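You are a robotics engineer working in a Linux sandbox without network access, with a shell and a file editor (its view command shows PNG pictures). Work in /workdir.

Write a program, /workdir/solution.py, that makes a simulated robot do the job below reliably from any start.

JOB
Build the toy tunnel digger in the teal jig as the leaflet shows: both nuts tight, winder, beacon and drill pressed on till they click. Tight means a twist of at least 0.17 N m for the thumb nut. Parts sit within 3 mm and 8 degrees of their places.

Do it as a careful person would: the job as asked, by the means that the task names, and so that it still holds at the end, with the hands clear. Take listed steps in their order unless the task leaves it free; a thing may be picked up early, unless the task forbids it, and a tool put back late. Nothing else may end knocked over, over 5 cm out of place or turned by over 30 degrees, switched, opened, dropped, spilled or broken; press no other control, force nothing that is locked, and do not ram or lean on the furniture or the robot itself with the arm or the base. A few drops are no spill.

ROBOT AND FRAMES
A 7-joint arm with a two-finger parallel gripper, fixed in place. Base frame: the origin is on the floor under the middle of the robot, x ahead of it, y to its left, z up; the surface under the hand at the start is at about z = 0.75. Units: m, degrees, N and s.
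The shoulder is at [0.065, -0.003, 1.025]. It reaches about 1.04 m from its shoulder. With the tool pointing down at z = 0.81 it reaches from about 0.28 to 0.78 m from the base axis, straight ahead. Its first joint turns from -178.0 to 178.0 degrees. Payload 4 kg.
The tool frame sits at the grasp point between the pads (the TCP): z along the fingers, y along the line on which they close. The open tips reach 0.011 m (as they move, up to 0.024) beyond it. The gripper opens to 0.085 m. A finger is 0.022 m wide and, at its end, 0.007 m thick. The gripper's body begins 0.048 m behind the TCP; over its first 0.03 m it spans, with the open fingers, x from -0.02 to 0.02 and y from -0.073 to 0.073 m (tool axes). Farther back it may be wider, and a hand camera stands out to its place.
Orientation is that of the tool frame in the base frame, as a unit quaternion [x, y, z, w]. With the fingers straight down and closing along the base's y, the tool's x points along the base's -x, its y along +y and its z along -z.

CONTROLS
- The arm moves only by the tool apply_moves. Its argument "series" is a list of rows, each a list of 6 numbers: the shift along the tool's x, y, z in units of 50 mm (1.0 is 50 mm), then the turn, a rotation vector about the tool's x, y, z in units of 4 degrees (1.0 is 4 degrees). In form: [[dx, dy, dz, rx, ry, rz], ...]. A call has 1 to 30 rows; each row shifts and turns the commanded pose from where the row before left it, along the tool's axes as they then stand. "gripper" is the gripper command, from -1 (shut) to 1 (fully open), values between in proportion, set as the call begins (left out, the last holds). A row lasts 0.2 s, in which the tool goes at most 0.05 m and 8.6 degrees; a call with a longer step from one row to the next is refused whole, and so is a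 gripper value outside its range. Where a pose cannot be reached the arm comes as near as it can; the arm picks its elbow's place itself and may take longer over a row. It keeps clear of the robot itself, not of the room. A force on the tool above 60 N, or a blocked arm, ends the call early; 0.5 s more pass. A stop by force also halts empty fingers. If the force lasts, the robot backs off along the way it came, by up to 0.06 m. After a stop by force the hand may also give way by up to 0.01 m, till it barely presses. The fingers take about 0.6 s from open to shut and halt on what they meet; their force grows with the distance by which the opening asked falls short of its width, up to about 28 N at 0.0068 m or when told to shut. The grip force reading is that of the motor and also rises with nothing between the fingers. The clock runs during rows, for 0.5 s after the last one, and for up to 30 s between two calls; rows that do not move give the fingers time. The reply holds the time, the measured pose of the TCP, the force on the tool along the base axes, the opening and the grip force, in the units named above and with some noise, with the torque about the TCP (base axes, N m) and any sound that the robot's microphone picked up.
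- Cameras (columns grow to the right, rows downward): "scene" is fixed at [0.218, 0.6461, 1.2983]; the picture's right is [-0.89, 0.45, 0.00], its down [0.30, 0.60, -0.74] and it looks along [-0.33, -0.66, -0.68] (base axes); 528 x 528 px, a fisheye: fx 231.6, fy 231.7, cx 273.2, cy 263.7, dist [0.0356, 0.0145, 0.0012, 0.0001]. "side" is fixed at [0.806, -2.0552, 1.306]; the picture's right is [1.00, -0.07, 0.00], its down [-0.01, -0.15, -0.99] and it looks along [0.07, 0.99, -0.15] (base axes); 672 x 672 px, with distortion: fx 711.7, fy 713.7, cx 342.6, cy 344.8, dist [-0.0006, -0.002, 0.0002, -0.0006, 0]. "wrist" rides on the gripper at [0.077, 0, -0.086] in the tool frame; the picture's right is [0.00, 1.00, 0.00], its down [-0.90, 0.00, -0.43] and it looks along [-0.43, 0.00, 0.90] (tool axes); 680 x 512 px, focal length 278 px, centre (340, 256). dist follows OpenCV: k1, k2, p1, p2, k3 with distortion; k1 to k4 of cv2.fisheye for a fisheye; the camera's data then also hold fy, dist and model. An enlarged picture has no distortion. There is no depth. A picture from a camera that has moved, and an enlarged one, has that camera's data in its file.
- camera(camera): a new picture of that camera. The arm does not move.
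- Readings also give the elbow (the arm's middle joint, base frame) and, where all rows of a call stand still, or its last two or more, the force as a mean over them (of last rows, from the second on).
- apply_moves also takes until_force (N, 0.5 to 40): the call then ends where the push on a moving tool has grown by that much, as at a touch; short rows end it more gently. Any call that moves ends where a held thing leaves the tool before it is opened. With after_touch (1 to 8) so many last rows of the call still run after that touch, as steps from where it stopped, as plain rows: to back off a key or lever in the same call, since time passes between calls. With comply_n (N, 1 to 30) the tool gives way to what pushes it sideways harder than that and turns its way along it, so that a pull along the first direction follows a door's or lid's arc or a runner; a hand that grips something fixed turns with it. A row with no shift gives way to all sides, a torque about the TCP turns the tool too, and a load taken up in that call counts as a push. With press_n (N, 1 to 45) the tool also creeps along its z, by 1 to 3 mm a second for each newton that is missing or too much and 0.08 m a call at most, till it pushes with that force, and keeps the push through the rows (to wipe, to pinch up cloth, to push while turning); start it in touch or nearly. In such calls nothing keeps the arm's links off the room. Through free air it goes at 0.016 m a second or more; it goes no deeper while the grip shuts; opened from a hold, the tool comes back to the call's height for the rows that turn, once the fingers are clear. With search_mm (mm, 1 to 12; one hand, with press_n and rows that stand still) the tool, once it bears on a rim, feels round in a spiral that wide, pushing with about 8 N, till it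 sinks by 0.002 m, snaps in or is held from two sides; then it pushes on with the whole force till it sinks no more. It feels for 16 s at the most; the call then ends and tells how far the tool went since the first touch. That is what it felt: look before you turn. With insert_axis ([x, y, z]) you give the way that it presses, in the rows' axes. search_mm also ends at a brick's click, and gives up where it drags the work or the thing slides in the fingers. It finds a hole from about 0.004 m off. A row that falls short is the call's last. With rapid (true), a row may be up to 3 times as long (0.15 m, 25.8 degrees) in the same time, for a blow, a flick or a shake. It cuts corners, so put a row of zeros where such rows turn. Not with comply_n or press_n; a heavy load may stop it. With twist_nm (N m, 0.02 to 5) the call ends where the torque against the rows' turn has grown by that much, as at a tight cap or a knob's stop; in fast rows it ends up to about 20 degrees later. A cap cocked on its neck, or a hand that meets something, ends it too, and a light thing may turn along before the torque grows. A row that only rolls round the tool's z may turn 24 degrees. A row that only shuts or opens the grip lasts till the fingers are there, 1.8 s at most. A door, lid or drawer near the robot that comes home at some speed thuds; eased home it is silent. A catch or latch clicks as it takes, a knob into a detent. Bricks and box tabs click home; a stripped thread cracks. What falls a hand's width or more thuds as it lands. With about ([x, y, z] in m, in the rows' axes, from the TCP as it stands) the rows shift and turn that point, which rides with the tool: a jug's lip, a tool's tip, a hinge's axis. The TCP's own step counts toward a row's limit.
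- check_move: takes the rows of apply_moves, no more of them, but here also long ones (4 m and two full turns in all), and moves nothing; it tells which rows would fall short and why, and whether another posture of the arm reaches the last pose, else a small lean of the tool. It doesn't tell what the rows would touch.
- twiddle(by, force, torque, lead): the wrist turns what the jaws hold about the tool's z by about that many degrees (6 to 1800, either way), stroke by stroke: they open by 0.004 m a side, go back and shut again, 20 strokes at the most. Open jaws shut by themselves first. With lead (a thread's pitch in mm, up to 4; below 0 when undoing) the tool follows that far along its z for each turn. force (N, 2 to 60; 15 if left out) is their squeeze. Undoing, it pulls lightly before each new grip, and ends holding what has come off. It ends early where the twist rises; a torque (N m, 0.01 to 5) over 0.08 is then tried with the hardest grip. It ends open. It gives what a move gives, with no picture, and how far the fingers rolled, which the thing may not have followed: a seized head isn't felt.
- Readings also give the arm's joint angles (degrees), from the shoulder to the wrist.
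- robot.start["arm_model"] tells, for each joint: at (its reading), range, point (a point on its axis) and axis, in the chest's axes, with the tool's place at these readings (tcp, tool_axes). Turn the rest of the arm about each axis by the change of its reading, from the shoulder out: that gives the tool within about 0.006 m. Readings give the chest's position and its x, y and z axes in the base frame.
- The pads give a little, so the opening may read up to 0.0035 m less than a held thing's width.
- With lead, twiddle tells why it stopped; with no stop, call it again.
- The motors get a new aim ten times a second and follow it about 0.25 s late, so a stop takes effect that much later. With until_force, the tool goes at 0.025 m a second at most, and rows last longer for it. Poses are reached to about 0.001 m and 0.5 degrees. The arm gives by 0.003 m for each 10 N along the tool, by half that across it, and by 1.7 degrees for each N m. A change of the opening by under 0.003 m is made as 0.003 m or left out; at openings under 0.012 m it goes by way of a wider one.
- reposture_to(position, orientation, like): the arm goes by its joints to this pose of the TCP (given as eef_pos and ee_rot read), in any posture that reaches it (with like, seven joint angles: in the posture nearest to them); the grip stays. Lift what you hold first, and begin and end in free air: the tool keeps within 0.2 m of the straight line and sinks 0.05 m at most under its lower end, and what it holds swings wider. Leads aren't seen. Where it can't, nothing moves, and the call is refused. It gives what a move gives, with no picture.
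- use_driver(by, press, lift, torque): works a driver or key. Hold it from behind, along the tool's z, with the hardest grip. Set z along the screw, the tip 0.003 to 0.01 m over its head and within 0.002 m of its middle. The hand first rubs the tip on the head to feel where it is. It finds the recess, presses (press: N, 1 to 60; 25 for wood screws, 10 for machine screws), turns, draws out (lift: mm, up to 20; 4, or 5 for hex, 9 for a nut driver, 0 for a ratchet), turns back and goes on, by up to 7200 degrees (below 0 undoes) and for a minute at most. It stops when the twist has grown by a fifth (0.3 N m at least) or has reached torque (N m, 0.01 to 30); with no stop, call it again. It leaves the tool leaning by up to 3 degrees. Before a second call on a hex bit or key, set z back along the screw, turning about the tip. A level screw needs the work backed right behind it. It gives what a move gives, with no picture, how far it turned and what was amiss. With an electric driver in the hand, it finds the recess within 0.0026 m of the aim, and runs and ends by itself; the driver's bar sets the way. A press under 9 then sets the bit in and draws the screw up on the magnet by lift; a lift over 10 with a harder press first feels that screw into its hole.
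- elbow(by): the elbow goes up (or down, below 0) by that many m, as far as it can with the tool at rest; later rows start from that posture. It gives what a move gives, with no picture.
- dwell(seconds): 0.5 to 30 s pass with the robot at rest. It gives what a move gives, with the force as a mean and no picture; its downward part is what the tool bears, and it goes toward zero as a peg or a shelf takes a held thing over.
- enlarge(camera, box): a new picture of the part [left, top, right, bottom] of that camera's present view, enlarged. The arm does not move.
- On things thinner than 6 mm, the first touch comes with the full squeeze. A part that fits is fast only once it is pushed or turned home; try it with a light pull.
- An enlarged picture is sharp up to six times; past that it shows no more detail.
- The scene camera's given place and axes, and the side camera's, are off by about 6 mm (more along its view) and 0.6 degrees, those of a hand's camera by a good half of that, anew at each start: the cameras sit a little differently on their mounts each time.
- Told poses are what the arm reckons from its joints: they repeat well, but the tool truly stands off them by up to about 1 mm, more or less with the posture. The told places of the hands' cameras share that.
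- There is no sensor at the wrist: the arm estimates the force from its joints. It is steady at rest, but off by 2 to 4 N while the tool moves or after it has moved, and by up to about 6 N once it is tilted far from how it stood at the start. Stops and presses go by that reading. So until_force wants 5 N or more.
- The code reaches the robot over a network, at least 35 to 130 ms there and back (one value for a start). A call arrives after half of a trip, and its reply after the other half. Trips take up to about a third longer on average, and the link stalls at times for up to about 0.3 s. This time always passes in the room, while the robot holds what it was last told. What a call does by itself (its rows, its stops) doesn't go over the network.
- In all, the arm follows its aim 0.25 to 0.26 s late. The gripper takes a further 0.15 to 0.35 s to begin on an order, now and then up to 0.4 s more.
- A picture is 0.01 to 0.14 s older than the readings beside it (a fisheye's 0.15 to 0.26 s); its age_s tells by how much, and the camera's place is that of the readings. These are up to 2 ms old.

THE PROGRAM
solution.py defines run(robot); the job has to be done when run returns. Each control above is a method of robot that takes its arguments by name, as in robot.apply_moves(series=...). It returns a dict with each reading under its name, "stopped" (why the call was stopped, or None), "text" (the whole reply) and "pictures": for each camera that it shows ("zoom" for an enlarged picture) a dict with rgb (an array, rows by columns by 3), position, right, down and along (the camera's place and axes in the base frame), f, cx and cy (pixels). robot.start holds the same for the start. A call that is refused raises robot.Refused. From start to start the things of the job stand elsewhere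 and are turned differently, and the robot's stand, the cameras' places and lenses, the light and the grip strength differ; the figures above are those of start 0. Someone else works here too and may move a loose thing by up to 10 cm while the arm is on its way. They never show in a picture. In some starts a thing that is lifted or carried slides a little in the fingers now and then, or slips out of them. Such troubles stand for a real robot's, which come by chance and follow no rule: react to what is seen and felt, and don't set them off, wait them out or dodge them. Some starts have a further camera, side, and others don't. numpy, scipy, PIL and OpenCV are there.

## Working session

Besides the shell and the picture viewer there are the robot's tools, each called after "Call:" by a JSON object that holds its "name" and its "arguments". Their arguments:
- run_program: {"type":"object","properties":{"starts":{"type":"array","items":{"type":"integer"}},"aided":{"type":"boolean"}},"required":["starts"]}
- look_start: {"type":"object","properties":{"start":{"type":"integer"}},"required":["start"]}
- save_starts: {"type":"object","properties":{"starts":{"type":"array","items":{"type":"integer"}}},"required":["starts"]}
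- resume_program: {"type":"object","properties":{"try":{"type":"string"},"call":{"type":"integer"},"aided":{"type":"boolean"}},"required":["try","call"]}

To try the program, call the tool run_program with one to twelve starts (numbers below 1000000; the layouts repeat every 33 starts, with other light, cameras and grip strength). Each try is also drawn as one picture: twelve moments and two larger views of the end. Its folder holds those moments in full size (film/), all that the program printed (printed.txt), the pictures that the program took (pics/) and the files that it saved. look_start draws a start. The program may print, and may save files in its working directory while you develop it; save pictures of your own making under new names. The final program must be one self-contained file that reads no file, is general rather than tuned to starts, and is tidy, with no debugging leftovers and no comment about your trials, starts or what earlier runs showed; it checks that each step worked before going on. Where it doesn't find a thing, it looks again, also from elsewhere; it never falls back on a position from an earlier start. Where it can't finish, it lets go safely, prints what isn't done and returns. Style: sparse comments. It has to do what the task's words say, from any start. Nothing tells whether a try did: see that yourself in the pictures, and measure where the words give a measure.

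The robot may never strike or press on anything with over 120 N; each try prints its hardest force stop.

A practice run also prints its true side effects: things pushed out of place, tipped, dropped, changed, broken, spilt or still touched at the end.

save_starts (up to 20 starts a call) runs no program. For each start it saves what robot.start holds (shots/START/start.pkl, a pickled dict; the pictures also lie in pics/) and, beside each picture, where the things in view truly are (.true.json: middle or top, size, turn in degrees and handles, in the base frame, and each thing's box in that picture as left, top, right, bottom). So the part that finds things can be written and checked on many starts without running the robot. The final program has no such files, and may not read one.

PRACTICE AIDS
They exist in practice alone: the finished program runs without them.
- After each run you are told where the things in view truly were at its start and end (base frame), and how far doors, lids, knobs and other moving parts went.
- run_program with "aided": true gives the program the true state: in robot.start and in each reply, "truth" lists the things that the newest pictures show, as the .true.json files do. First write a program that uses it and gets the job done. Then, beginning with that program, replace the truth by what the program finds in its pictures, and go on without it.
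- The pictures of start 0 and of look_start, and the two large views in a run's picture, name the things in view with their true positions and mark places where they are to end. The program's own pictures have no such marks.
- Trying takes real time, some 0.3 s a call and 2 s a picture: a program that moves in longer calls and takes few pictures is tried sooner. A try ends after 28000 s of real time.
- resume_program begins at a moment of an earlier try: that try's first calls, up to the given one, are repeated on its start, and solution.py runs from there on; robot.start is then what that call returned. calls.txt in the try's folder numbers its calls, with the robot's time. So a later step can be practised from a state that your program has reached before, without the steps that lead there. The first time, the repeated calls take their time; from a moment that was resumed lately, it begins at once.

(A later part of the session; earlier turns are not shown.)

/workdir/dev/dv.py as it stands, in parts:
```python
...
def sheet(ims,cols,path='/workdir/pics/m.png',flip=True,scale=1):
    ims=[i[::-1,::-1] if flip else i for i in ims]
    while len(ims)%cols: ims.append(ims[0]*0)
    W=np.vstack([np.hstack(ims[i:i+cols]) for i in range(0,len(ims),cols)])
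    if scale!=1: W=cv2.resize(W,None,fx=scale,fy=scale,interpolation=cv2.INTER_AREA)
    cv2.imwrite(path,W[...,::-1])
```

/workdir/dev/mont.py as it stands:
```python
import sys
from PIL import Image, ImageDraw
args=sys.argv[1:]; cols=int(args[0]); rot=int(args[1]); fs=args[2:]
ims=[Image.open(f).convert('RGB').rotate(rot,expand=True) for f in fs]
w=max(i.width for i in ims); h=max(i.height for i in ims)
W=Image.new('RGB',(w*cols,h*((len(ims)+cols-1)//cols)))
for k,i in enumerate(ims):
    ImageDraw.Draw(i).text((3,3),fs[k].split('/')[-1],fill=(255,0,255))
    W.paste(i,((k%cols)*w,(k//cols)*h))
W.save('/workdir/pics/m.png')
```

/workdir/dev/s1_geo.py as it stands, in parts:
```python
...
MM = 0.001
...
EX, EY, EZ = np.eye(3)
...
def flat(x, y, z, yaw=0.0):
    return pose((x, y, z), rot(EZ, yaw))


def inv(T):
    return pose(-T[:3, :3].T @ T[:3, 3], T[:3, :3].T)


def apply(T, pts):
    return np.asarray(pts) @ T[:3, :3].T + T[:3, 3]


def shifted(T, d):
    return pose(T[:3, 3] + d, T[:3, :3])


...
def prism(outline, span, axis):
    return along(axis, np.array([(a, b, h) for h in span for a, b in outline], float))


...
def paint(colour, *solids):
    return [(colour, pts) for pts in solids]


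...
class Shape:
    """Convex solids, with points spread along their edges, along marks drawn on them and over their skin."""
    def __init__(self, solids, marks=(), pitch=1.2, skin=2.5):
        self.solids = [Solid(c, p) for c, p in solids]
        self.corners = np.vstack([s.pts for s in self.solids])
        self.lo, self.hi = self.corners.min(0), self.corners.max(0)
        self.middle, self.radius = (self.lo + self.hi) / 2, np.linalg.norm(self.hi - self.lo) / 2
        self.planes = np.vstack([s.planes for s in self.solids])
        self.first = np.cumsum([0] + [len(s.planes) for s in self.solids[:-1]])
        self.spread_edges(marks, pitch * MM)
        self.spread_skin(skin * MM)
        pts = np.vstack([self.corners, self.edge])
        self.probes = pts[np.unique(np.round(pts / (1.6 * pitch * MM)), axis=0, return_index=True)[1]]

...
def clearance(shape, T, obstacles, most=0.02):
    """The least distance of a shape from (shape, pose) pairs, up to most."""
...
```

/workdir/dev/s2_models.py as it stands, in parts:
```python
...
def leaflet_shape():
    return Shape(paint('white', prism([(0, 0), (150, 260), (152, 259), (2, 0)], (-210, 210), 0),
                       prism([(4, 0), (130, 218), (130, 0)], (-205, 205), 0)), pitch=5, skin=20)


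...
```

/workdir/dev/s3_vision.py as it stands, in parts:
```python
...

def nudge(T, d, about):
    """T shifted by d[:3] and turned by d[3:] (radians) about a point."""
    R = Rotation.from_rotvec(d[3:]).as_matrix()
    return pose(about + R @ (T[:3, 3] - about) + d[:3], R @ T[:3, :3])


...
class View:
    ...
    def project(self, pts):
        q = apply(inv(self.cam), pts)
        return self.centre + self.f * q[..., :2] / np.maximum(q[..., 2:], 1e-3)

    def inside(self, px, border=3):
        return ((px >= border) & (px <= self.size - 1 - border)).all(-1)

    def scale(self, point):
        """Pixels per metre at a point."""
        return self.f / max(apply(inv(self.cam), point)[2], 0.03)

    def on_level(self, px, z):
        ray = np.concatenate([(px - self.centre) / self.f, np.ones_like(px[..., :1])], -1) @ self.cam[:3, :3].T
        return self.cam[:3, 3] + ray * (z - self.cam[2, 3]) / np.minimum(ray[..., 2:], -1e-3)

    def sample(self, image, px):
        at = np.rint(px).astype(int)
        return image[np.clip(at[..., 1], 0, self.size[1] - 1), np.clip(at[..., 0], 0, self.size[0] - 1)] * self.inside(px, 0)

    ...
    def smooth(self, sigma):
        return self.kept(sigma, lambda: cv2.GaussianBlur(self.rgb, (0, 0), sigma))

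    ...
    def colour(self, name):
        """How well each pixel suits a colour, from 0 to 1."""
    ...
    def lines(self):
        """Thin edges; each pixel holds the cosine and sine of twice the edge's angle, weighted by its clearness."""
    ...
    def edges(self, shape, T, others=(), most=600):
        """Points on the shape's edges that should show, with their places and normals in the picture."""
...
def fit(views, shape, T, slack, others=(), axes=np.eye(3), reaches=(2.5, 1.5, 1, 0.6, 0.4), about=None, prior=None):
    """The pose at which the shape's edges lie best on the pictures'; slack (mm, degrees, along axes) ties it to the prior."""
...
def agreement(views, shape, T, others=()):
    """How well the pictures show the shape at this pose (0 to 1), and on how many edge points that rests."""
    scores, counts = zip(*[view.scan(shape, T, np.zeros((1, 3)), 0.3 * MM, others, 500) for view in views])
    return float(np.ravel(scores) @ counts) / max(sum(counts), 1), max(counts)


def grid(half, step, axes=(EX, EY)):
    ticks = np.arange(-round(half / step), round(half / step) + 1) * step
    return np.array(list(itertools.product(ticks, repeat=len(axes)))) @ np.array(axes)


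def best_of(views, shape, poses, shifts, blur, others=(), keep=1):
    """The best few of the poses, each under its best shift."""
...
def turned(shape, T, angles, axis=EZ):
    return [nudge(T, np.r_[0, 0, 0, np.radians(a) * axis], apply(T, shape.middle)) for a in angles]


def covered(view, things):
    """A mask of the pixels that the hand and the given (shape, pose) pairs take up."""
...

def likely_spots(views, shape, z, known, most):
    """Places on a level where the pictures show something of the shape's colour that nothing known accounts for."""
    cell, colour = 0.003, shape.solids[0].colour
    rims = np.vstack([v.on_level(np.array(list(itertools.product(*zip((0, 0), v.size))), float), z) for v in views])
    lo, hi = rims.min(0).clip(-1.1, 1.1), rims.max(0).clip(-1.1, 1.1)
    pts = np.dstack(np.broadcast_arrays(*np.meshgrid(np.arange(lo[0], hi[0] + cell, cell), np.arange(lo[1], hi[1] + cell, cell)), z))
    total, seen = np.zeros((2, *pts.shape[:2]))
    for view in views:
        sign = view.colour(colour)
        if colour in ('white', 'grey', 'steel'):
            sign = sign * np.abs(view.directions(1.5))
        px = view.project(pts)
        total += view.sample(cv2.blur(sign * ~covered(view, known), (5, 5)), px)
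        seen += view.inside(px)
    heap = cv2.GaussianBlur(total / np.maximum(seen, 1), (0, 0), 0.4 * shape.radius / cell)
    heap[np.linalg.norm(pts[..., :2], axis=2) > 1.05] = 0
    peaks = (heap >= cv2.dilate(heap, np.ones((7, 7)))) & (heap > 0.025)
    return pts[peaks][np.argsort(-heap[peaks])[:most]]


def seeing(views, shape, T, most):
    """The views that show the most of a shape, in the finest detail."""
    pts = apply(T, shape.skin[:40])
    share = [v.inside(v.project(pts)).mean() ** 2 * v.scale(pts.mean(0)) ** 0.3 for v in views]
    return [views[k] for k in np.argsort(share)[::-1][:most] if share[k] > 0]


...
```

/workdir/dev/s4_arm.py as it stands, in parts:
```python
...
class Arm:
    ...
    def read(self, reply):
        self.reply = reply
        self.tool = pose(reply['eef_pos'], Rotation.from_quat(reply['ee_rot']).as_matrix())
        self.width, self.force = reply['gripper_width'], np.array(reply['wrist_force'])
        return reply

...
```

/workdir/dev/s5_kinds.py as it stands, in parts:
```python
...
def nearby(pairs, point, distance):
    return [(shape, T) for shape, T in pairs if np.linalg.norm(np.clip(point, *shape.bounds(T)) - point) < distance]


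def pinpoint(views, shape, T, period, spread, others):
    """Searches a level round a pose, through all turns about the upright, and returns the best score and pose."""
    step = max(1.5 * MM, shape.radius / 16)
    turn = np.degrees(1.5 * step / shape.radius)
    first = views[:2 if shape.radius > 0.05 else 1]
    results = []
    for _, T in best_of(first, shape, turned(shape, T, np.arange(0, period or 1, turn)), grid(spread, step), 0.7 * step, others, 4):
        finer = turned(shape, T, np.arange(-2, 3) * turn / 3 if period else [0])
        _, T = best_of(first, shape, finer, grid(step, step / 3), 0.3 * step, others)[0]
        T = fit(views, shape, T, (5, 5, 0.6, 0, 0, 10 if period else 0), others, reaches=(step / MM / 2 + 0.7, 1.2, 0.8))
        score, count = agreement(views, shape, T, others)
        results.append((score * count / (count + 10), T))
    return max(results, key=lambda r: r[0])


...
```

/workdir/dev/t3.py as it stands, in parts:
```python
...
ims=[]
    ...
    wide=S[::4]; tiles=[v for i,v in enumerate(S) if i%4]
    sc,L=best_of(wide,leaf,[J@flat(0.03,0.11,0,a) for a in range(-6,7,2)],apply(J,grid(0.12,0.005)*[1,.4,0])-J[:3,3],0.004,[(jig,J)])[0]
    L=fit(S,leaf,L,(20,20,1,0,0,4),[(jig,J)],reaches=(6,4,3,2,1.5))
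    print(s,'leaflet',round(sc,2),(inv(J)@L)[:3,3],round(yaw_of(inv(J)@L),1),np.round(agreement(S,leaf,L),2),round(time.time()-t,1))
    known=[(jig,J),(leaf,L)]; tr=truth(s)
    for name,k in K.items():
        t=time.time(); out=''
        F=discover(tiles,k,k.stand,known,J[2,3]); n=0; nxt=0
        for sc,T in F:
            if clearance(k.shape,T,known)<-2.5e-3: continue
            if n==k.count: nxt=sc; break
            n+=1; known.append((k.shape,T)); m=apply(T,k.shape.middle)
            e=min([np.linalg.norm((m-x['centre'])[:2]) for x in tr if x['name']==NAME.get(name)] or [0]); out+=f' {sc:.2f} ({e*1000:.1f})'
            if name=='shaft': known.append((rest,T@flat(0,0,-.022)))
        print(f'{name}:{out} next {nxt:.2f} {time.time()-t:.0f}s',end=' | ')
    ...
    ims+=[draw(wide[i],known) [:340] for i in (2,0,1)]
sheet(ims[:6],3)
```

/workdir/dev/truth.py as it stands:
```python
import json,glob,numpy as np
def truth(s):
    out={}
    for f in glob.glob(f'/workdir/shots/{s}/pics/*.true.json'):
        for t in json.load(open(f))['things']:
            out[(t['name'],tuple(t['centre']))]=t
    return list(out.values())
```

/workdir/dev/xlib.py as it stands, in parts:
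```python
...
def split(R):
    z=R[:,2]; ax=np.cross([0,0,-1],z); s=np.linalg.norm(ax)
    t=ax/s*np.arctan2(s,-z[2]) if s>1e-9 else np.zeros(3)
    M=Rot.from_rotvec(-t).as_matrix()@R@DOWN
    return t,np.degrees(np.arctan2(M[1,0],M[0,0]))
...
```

View /workdir/pics/m2.png

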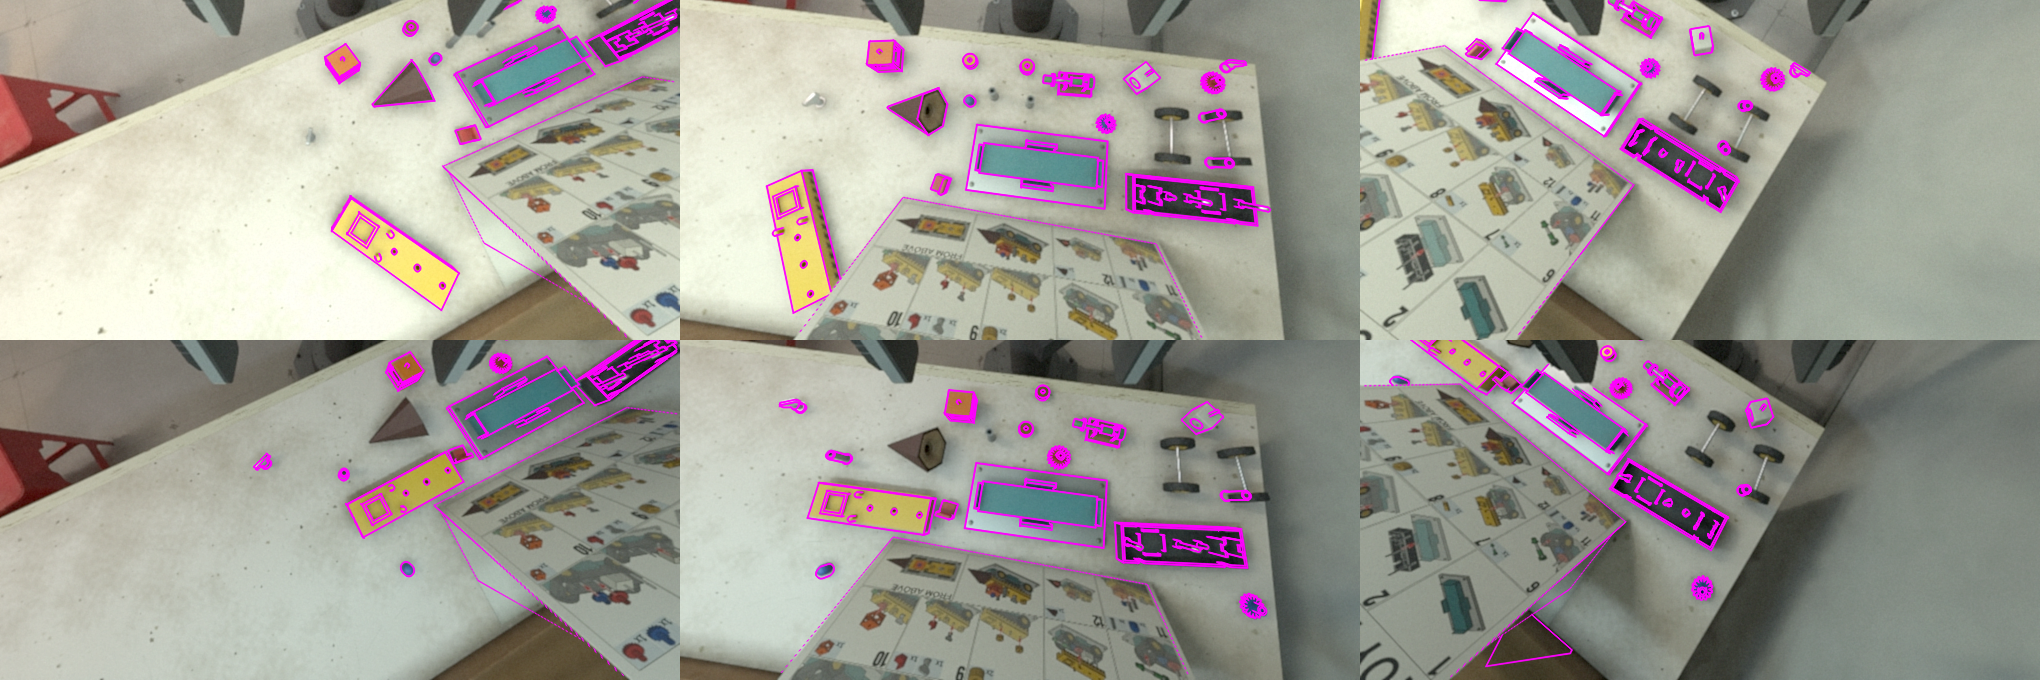

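```bash
cd /workdir/dev && python - <<'EOF'
s=open('s1_geo.py').read()
s=s.replace("pts = np.vstack([self.corners, self.edge])","pts = np.vstack([[s.pts.mean(0) for s in self.solids], self.corners, self.edge])")
open('s1_geo.py','w').write(s)
s=open('s2_models.py').read()
s=s.replace('''    return Shape(paint('white', prism([(0, 0), (150, 260), (152, 259), (2, 0)], (-210, 210), 0),
                       prism([(4, 0), (130, 218), (130, 0)], (-205, 205), 0)), pitch=5, skin=20)''','''    return Shape(paint('white', prism([(0, 0), (150, 260), (240, 0)], (-210, 210), 0)), pitch=5, skin=20)''')
open('s2_models.py','w').write(s)
s=open('s3_vision.py').read()
a=s.index("    total, seen = np.zeros((2"); b=s.index("def seeing(")
s=s[:a]+'''    total, seen = np.zeros((*pts.shape[:2], 3), np.float32), np.zeros(pts.shape[:2])
    for view in views:
        sign = (view.colour(colour) * ~covered(view, known))[..., None] * [1, 0, 0]
        if colour in PLAIN:
            sign = sign[..., :1] * np.dstack([np.linalg.norm(view.lines(), axis=2), view.lines()]) * 4
        px = view.project(pts)
        total += np.dstack([view.sample(cv2.blur(layer, (5, 5)), px) for layer in cv2.split(sign)])
        seen += view.inside(px)
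    near, far = [cv2.GaussianBlur(total / np.maximum(seen, 1)[..., None], (0, 0), k * shape.radius / cell) for k in (0.35, 0.8)]
    heap = (near[..., 0] - 0.7 * np.hypot(near[..., 1], near[..., 2]) - 0.7 * far[..., 0]) * (np.linalg.norm(pts[..., :2], axis=2) < 1.05)
    peaks = (heap >= cv2.dilate(heap, np.ones((int(0.8 * shape.radius / cell) + 2,) * 2))) & (heap > 0.01)
    return pts[peaks][np.argsort(-heap[peaks])[:most]]


'''+s[b:]
s=s.replace("\n\n\ndef nudge(","\nPLAIN = ('white', 'grey', 'steel')\n\n\ndef nudge(")
open('s3_vision.py','w').write(s)
s=open('s5_kinds.py').read()
a=s.index("def pinpoint(")
s=s[:a]+'''def pinpoint(views, shape, period, starts, spread, known, keep=4):
    """Searches the level round each start, through all turns about the upright; returns scored poses, best first."""
    step = max(1.5 * MM, shape.radius / 14)
    turn = np.degrees(1.6 * step / shape.radius)
    rough, found = [], []
    for T in starts:
        shown, others = seeing(views, shape, T, 4), nearby(known, T[:3, 3], 0.15)
        if shown:
            poses = turned(shape, T, np.arange(0, period or 1, turn))
            rough += [(*r, shown, others) for r in best_of(shown[:1], shape, poses, grid(spread, step), 0.7 * step, others, 3)]
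    for _, T, shown, others in sorted(rough, key=lambda r: -r[0])[:keep]:
        finer = turned(shape, T, np.arange(-2, 3) * turn / 3 if period else [0])
        _, T = best_of(shown[:2], shape, finer, grid(step, step / 3), 0.3 * step, others)[0]
        T = fit(shown, shape, T, (5, 5, 0.6, 0, 0, 10 if period else 0), others, reaches=(step / MM / 2 + 0.7, 1.2, 0.8))
        score, count = agreement(shown, shape, T, others)
        if clearance(shape, T, others) > -2.5 * MM:
            found.append((score * count / (count + 10), T))
    return sorted(found, key=lambda f: -f[0])


def discover(views, kind, stand, known, bench):
    """Scored poses at which a part of this kind seems to stand apart from all that is known."""
    shape = kind.shape
    middle = apply(stand, shape.middle)
    spots = likely_spots(views, shape, bench + middle[2], known, 16 if shape.solids[0].colour in PLAIN else 6)
    return pinpoint(views, shape, kind.period, [shifted(stand, p - middle) for p in spots], max(0.014, 0.55 * shape.radius), known, 10)
'''
open('s5_kinds.py','w').write(s)
s=open('t3.py').read()
s=s.replace("J@flat(0.03,0.11,0,a) for a in range(-6,7,2)","J@flat(0.01,0.09,0,a) for a in range(-8,9,2)").replace("sheet(ims[:6],3)","sheet(ims[:9],3,path=f'../pics/m{sys.argv[1]}.png',scale=.7)")
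open('t3.py','w').write(s)
EOF
export OMP_NUM_THREADS=1 OPENBLAS_NUM_THREADS=1; python t3.py 8 13 22 > /tmp/a.txt 2>&1 & python t3.py 29 31 20 > /tmp/b.txt 2>&1; wait; cat /tmp/a.txt /tmp/b.txt
```

```text
8 leaflet 0.68 [0.0088 0.0865 0.0005] -1.9 [  0.51 221.  ] 2.5
shell: 0.51 (1.7) next 0.02 4s | chassis: 0.54 (1.0) next 0.18 6s | drill: 0.76 (0.0) next 0.07 4s | axle: 0.25 (553.1) 0.22 (208.3) next 0.18 3s | cab: 0.44 (0.9) next 0.34 2s | shaft: 0.40 (0.0) next 0.00 2s | red gear: 0.21 (0.6) next 0.02 1s | blue gear: 0.22 (0.9) next 0.03 2s | seat: 0.41 (0.2) next 0.00 1s | nut: 0.50 (0.9) 0.49 (0.7) next 0.05 1s | beacon: 0.61 (0.7) next 0.00 1s | pipe: 0.48 (0.1) 0.46 (0.6) next 0.35 1s | motor: 0.73 (0.8) next 0.43 6s | winder: 0.45 (0.6) next 0.35 5s | 
13 leaflet 0.57 [ 0.0212  0.0918 -0.0003] -2.1 [  0.42 234.  ] 2.3
shell: 0.62 (1.0) next 0.02 5s | chassis: 0.45 (1.2) next 0.19 6s | drill: 0.63 (0.0) next 0.47 4s | axle: 0.28 (359.7) 0.24 (160.8) next 0.18 3s | cab: 0.41 (2.0) next 0.39 2s | shaft: 0.35 (1.9) next 0.00 2s | red gear: 0.21 (1.4) next 0.04 1s | blue gear: 0.22 (0.7) next 0.04 1s | seat: 0.37 (1.5) next 0.00 1s | nut: 0.50 (2.7) 0.36 (1.9) next 0.09 1s | beacon: 0.61 (0.3) next 0.00 1s | pipe: 0.57 (1.2) 0.50 (1.8) next 0.32 1s | motor: 0.58 (2.5) next 0.38 6s | winder: 0.49 (2.1) next 0.34 5s | 
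22 leaflet 0.67 [0.0186 0.0936 0.0009] 0.0 [  0.46 218.  ] 2.1
shell: 0.66 (0.3) next 0.02 5s | chassis: 0.56 (1.2) next 0.11 6s | drill: 0.80 (0.0) next 0.05 4s | axle: 0.27 (544.6) 0.22 (271.1) next 0.00 3s | cab: 0.60 (1.1) next 0.17 2s | shaft: 0.45 (0.3) next 0.00 2s | red gear: 0.20 (0.7) next 0.05 1s | blue gear: 0.28 (0.8) next 0.03 1s | seat: 0.62 (0.8) next 0.00 1s | nut: 0.61 (0.6) 0.44 (0.6) next 0.05 1s | beacon: 0.70 (0.3) next 0.00 1s | pipe: 0.68 (0.4) 0.68 (0.4) next 0.34 1s | motor: 0.68 (1.1) next 0.48 6s | winder: 0.57 (0.0) next 0.31 5s | 
29 leaflet 0.71 [0.0029 0.0832 0.0022] -4.2 [  0.52 217.  ] 2.4
shell: 0.60 (0.4) next 0.03 4s | chassis: 0.24 (28.8) next 0.08 6s | drill: 0.54 (0.0) next 0.36 4s | axle: 0.30 (566.7) 0.17 (325.4) next 0.16 3s | cab: 0.47 (1.6) next 0.06 2s | shaft: 0.38 (0.9) next 0.00 2s | red gear: 0.25 (1.5) next 0.06 1s | blue gear: 0.14 (2.3) next 0.02 2s | seat: 0.38 (1.4) next 0.00 1s | nut: 0.39 (1.3) 0.37 (1.1) next 0.03 1s | beacon: 0.51 (1.6) next 0.07 1s | pipe: 0.73 (0.9) 0.71 (1.0) next 0.38 1s | motor: 0.48 (1.4) next 0.46 6s | winder: 0.38 (576.8) next 0.36 5s | 
31 leaflet 0.66 [0.0084 0.0835 0.0044] -2.0 [  0.57 259.  ] 2.0
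shell: 0.76 (0.3) next 0.02 5s | chassis: 0.47 (0.2) next 0.15 7s | drill: 0.77 (0.0) next 0.29 4s | axle: 0.32 (220.9) 0.24 (156.4) next 0.12 3s | cab: 0.53 (1.2) next 0.05 2s | shaft: 0.42 (0.8) next 0.00 2s | red gear: 0.28 (0.7) next 0.08 1s | blue gear: 0.30 (1.3) next 0.03 1s | seat: 0.57 (1.6) next 0.00 1s | nut: 0.50 (1.5) 0.50 (1.5) next 0.11 1s | beacon: 0.65 (1.3) next 0.00 1s | pipe: 0.67 (1.4) 0.55 (1.1) next 0.27 1s | motor: 0.72 (0.4) next 0.36 6s | winder: 0.45 (1.2) next 0.31 5s | 
20 leaflet 0.59 [ 0.0323  0.0932 -0.0006] -0.3 [  0.42 249.  ] 2.2
shell: 0.62 (1.4) next 0.03 5s | chassis: 0.36 (0.6) next 0.14 7s | drill: 0.71 (0.0) next 0.50 4s | axle: 0.28 (178.8) 0.28 (517.9) next 0.21 3s | cab: 0.41 (1.3) next 0.02 2s | shaft: 0.37 (0.8) next 0.00 2s | red gear: 0.23 (0.8) next 0.05 1s | blue gear: 0.21 (1.1) next 0.02 1s | seat: 0.63 (1.4) next 0.00 1s | nut: 0.54 (1.6) 0.40 (1.6) next 0.10 1s | beacon: 0.66 (1.4) next 0.00 1s | pipe: 0.64 (1.4) 0.29 (442.8) next 0.28 1s | motor: 0.59 (0.7) next 0.45 6s | winder: 0.54 (1.4) next 0.42 5s | 
```

```bash
cd /workdir/dev && sed -i 's/max(0.014, 0.55 \* shape.radius), known, 10)/np.clip(0.8 * shape.radius, 0.014, 0.055), known, 10)/' s5_kinds.py && python - <<'EOF'
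s=open('t3.py').read()
s=s.replace("if n==k.count: nxt=sc; break","if n==k.count:\n                nxt=sc\n                if name in('motor','winder','pipe','drill'): crops.append(crop(tiles,k.shape,T,f'{name} F {sc:.2f}'))\n                break")
s=s.replace("            if name=='shaft'","            if name in('motor','winder','chassis') or e>.01: crops.append(crop(tiles,k.shape,T,f'{name} {sc:.2f} {e*1000:.0f}'))\n            if name=='shaft'")
s=s.replace("ims=[]\n","""ims=[]; crops=[]
def crop(views,shape,T,txt):
    v=seeing(views,shape,T,1)[0]; c=v.project(apply(T,shape.middle)); r=int(shape.radius*v.scale(T[:3,3])*1.3)+10
    im=cv2.resize(cv2.getRectSubPix((255*(v.rgb/255)**.7).astype('u1'),(2*r,2*r),tuple(map(float,c))),(220,220))
    for p in v.edges(shape,T,(),150)[1]: cv2.circle(im,tuple(((p-c)*110/r+110).astype(int)),0,(255,0,255),-1)
    cv2.putText(im,txt,(2,12),0,.45,(255,0,0),1); return im
""",1).replace("sheet(ims[:9],3,path=f'../pics/m{sys.argv[1]}.png',scale=.7)","sheet(crops,8,path=f'../pics/m{sys.argv[1]}.png',flip=False)")
open('t3.py','w').write(s)
EOF
export OMP_NUM_THREADS=1 OPENBLAS_NUM_THREADS=1; python t3.py 8 13 22 > /tmp/a.txt 2>&1 & python t3.py 29 31 20 > /tmp/b.txt 2>&1; wait; cat /tmp/a.txt /tmp/b.txt | grep -o 'axle[^|]*\|pipe.*'; python mont.py 1 0 ../pics/m8.png ../pics/m29.png
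```

```text
axle: 0.25 (553.1) 0.22 (208.3) next 0.14 4s 
pipe: 0.48 (0.1) 0.46 (0.6) next 0.39 1s | motor: 0.73 (0.8) next 0.43 7s | winder: 0.45 (0.6) next 0.35 7s | 
axle: 0.24 (161.0) 0.18 (298.4) next 0.12 3s 
pipe: 0.57 (1.2) 0.50 (1.8) next 0.32 1s | motor: 0.58 (2.5) next 0.40 8s | winder: 0.49 (2.1) next 0.43 6s | 
axle: 0.27 (544.6) 0.22 (271.1) next 0.00 3s 
pipe: 0.68 (0.4) 0.68 (0.4) next 0.33 1s | motor: 0.68 (1.1) next 0.48 7s | winder: 0.57 (0.0) next 0.31 6s | 
axle: 0.33 (596.4) 0.17 (325.4) next 0.17 4s 
pipe: 0.73 (0.9) 0.71 (1.0) next 0.39 1s | motor: 0.48 (1.4) next 0.46 8s | winder: 0.38 (576.8) next 0.36 6s | 
axle: 0.32 (220.9) 0.24 (156.4) next 0.12 3s 
pipe: 0.67 (1.4) 0.55 (1.1) next 0.27 2s | motor: 0.72 (0.4) next 0.36 8s | winder: 0.45 (1.2) next 0.33 6s | 
axle: 0.28 (178.8) 0.28 (517.9) next 0.21 3s 
pipe: 0.64 (1.4) 0.29 (442.8) next 0.29 1s | motor: 0.59 (0.7) next 0.48 6s | winder: 0.54 (1.4) next 0.44 6s | 
```

View /workdir/pics/m.png

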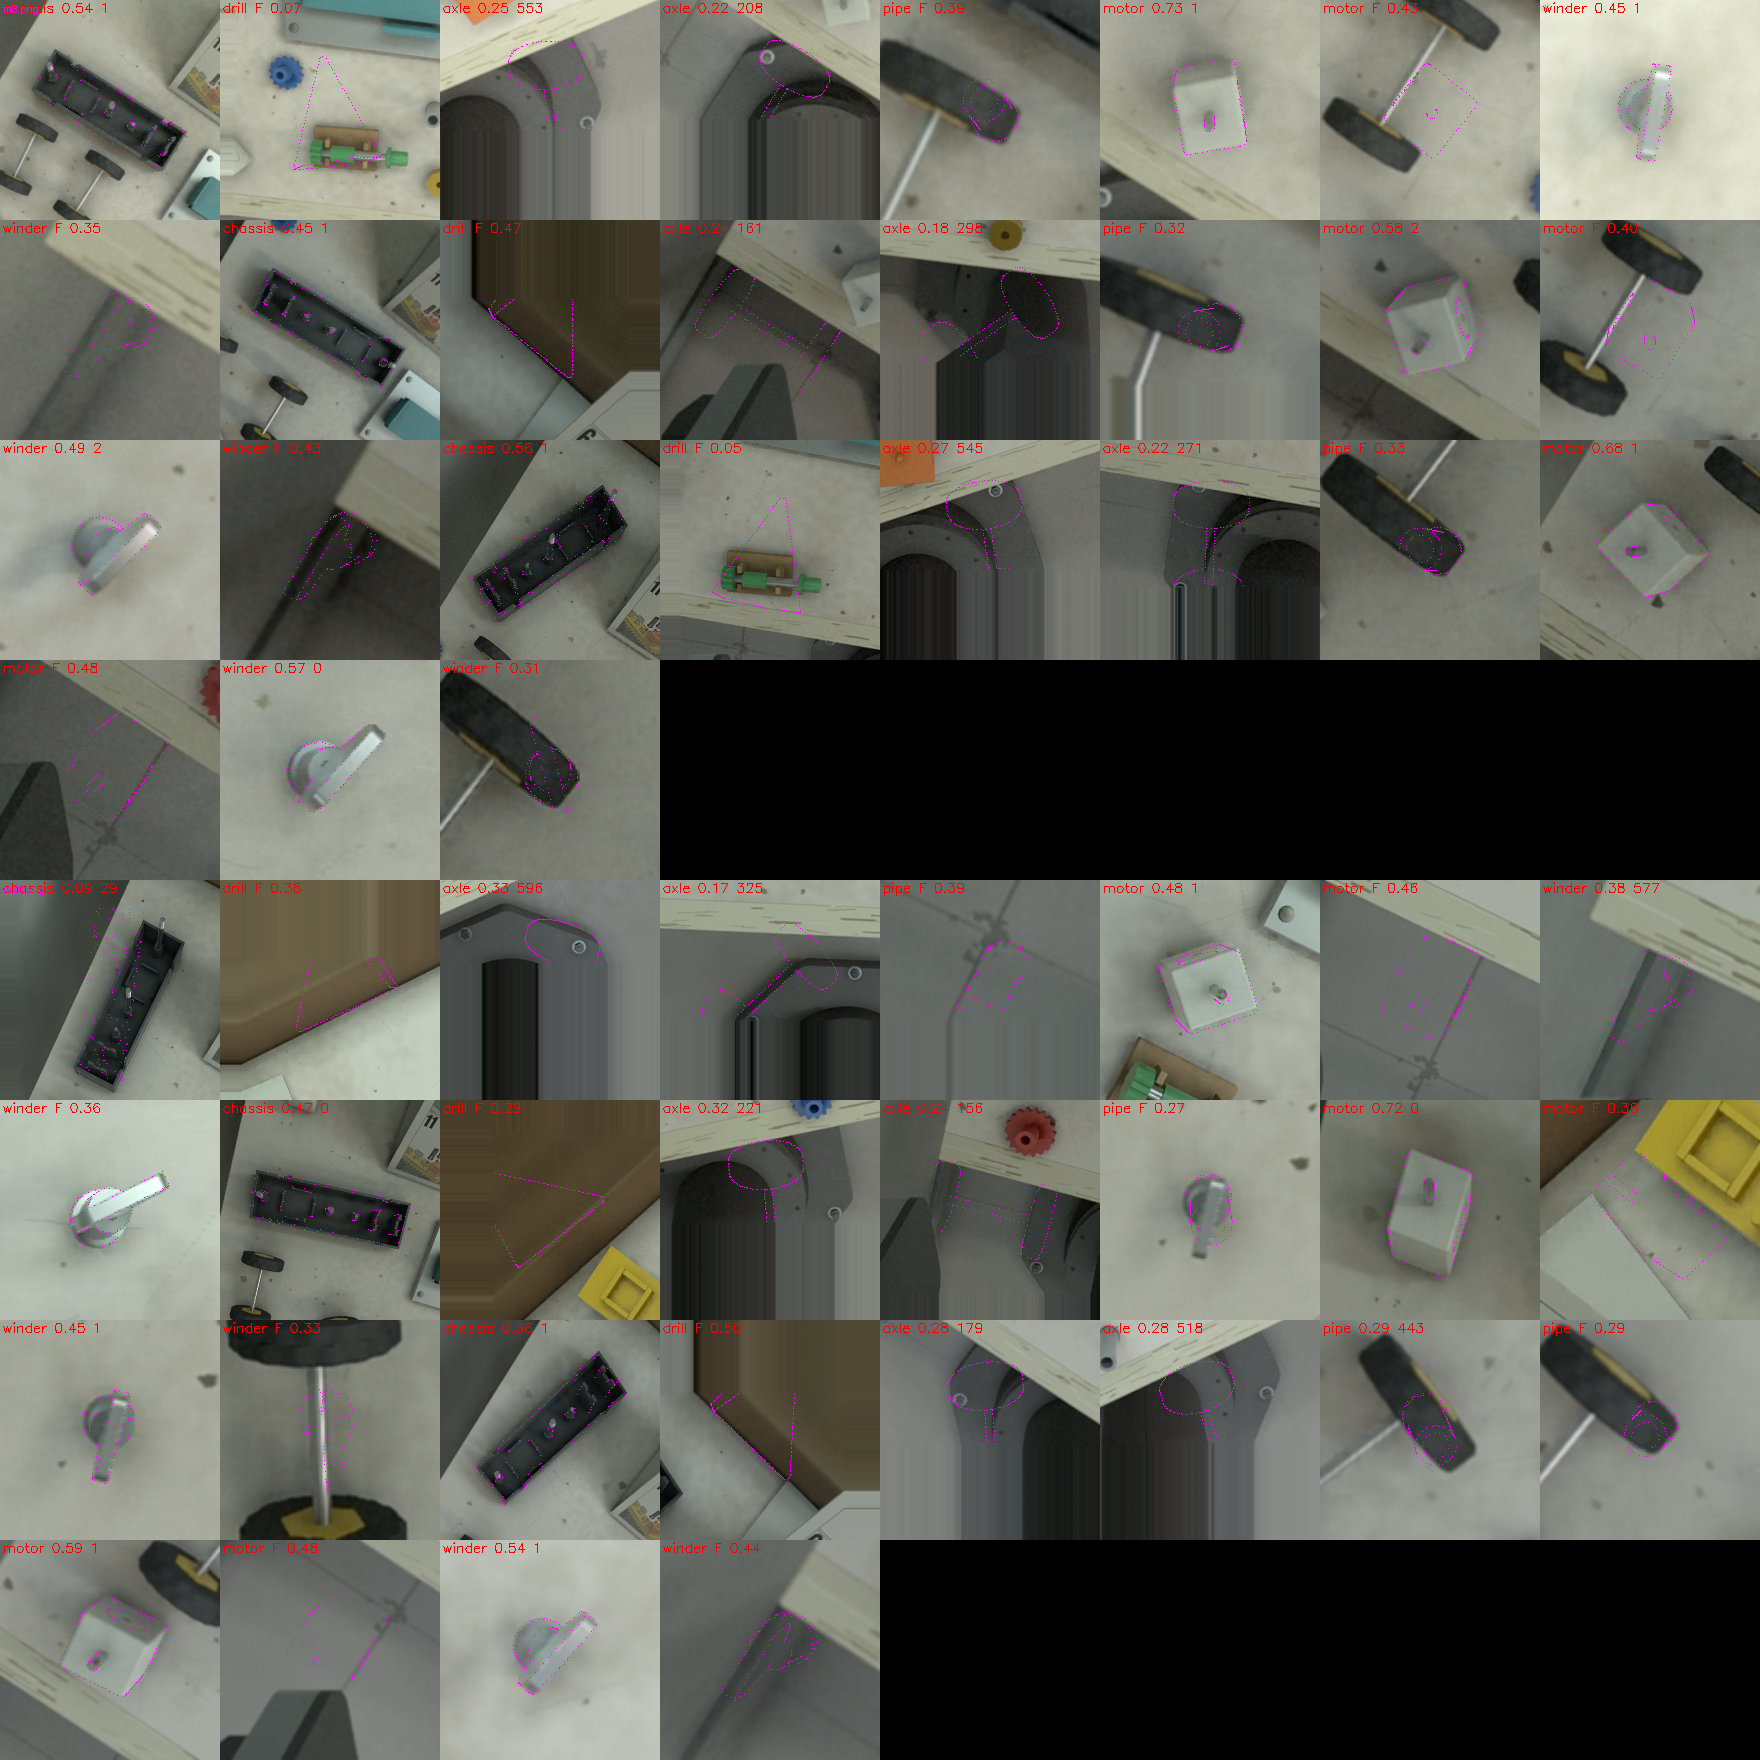

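```bash
cd /workdir/dev && python - <<'EOF'
s=open('s3_vision.py').read()
a=s.index("def likely_spots("); b=s.index("def seeing(")
s=s[:a]+'''def likely_spots(views, shape, area, height, known, most):
    """Places over an area (frame, corners) where the pictures show the shape's colour and nothing known accounts for it."""
    (frame, lo, hi), cell, colour = area, 0.003, shape.solids[0].colour
    x, y = np.meshgrid(np.arange(lo[0], hi[0], cell), np.arange(lo[1], hi[1], cell))
    pts = apply(frame, np.dstack([x, y, np.full_like(x, height)]))
    total, seen = np.zeros((*x.shape, 3), np.float32), np.zeros(x.shape)
    for view in views:
        px = view.project(pts)
        below = apply(inv(frame), view.on_level(px, frame[2, 3]))[..., :2]
        sign = (view.colour(colour) * ~covered(view, known))[..., None] * [1, 0, 0]
        if colour in PLAIN:
            sign = sign[..., :1] * np.dstack([np.linalg.norm(view.lines(), axis=2), view.lines()]) * 4
        fair = ((below > lo) & (below < hi)).all(2)
        total += np.dstack([view.sample(cv2.blur(layer, (5, 5)), px) * fair for layer in cv2.split(sign)])
        seen += view.inside(px)
    heap = cv2.GaussianBlur(total / np.maximum(seen, 1)[..., None], (0, 0), 0.35 * shape.radius / cell)
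    heap = heap[..., 0] - 0.7 * np.hypot(heap[..., 1], heap[..., 2])
    peaks = (heap >= cv2.dilate(heap, np.ones((int(0.8 * shape.radius / cell) + 2,) * 2))) & (heap > 0.012)
    return pts[peaks][np.argsort(-heap[peaks])[:most]]


def bench_edge(views, frame, outward, span, known, far=0.8):
    """How far from the frame's origin the light bench top ends in a direction."""
    distances, run = np.arange(0.1, far, 0.002), np.cross(EZ, outward)
    pts = distances[:, None, None] * outward + np.linspace(*span, 80)[:, None] * run
    steps = []
    for view in views:
        inner, outer = [view.project(apply(frame, pts + d * outward)) for d in (-0.004, 0.004)]
        free = view.smooth(1.0).mean(2) * ~covered(view, known)
        a, b = view.sample(free, inner), view.sample(free, outer)
        steps.append(np.ma.masked_where(a * b == 0, (a - b) / (a + b + 20)))
    steps = np.ma.hstack(steps)
    drop = np.ma.median(steps, 1).filled(0) * (steps.count(1) > 25)
    clear = np.flatnonzero(drop > max(0.04, 0.5 * drop.max()))
    return distances[clear[0]] + 0.003 if len(clear) else far


'''+s[b:]
open('s3_vision.py','w').write(s)
s=open('s5_kinds.py').read()
s=s.replace('''def discover(views, kind, stand, known, bench):''','''def discover(views, kind, stand, area, known):''').replace("likely_spots(views, shape, bench + middle[2], known,","likely_spots(views, shape, area, middle[2], known,")
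open('s5_kinds.py','w').write(s)
s=open('t3.py').read()
s=s.replace("tr=truth(s)","tr=truth(s); e=[bench_edge(S,J,o,sp,known) for o,sp in ((-EX,(-.25,.15)),(-EY,(-.3,.4)),(EY,(-.55,.35)),(EX,(-.15,.25)))]; print('edge',np.round(e,3)); area=(J,np.array([-e[0],-e[1]]),np.array([e[3],e[2]]))").replace("k.stand,known,J[2,3]","k.stand,area,known")
open('t3.py','w').write(s)
EOF
export OMP_NUM_THREADS=1 OPENBLAS_NUM_THREADS=1; python t3.py 8 13 22 > /tmp/a.txt 2>&1 & python t3.py 29 31 20 > /tmp/b.txt 2>&1; wait; cat /tmp/a.txt /tmp/b.txt | grep -o 'edge.*\|chas.*cab\|pipe.*\|.*Error.*'
```

```text
edge [0.391 0.235 0.289 0.8  ]
chassis: 0.53 (0.9) next 0.09 4s | drill: 0.76 (0.0) next 0.07 4s | axle: 0.68 (1.0) 0.67 (1.1) next 0.00 3s | cab
pipe: 0.49 (0.1) 0.46 (0.6) next 0.25 1s | motor: 0.73 (0.8) next 0.00 6s | winder: 0.45 (0.6) next 0.31 6s | 
edge [0.391 0.235 0.289 0.175]
chassis: 0.47 (1.2) next 0.00 4s | drill: 0.15 (0.0) next 0.14 6s | axle: 0.69 (1.6) 0.63 (1.3) next 0.00 4s | cab
pipe: 0.50 (1.8) 0.36 (440.1) next 0.17 1s | motor: 0.22 (97.7) next 0.00 6s | winder: 0.26 (352.4) next 0.24 7s | 
edge [0.389 0.235 0.289 0.8  ]
chassis: 0.56 (1.1) next 0.10 6s | drill: 0.80 (0.0) next 0.09 5s | axle: 0.74 (0.8) 0.73 (1.6) next 0.00 3s | cab
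pipe: 0.68 (0.4) 0.68 (0.4) next 0.22 1s | motor: 0.68 (1.1) next 0.00 9s | winder: 0.57 (0.0) next 0.32 6s | 
edge [0.389 0.235 0.289 0.8  ]
chassis: 0.51 (1.6) next 0.07 3s | drill: 0.58 (0.0) next 0.07 5s | axle: 0.74 (0.2) 0.70 (0.8) next 0.00 4s | cab
pipe: 0.73 (0.9) 0.71 (1.0) next 0.29 1s | motor: 0.48 (1.2) next 0.23 6s | winder: 0.37 (0.7) next 0.31 6s | 
edge [0.389 0.235 0.289 0.181]
chassis: 0.56 (0.5) next 0.07 4s | drill: 0.76 (0.0) next 0.19 6s | axle: 0.63 (1.0) 0.60 (0.8) next 0.00 4s | cab
pipe: 0.67 (1.3) 0.28 (557.5) next 0.24 1s | motor: 0.72 (0.4) next 0.16 6s | winder: 0.28 (608.6) next 0.27 5s | 
edge [0.391 0.235 0.289 0.8  ]
chassis: 0.36 (0.6) next 0.03 5s | drill: 0.71 (0.0) next 0.06 7s | axle: 0.67 (0.5) 0.61 (1.3) next 0.00 4s | cab
pipe: 0.64 (1.4) 0.61 (1.9) next 0.18 1s | motor: 0.59 (0.8) next 0.20 8s | winder: 0.54 (1.4) next 0.23 6s | 
```

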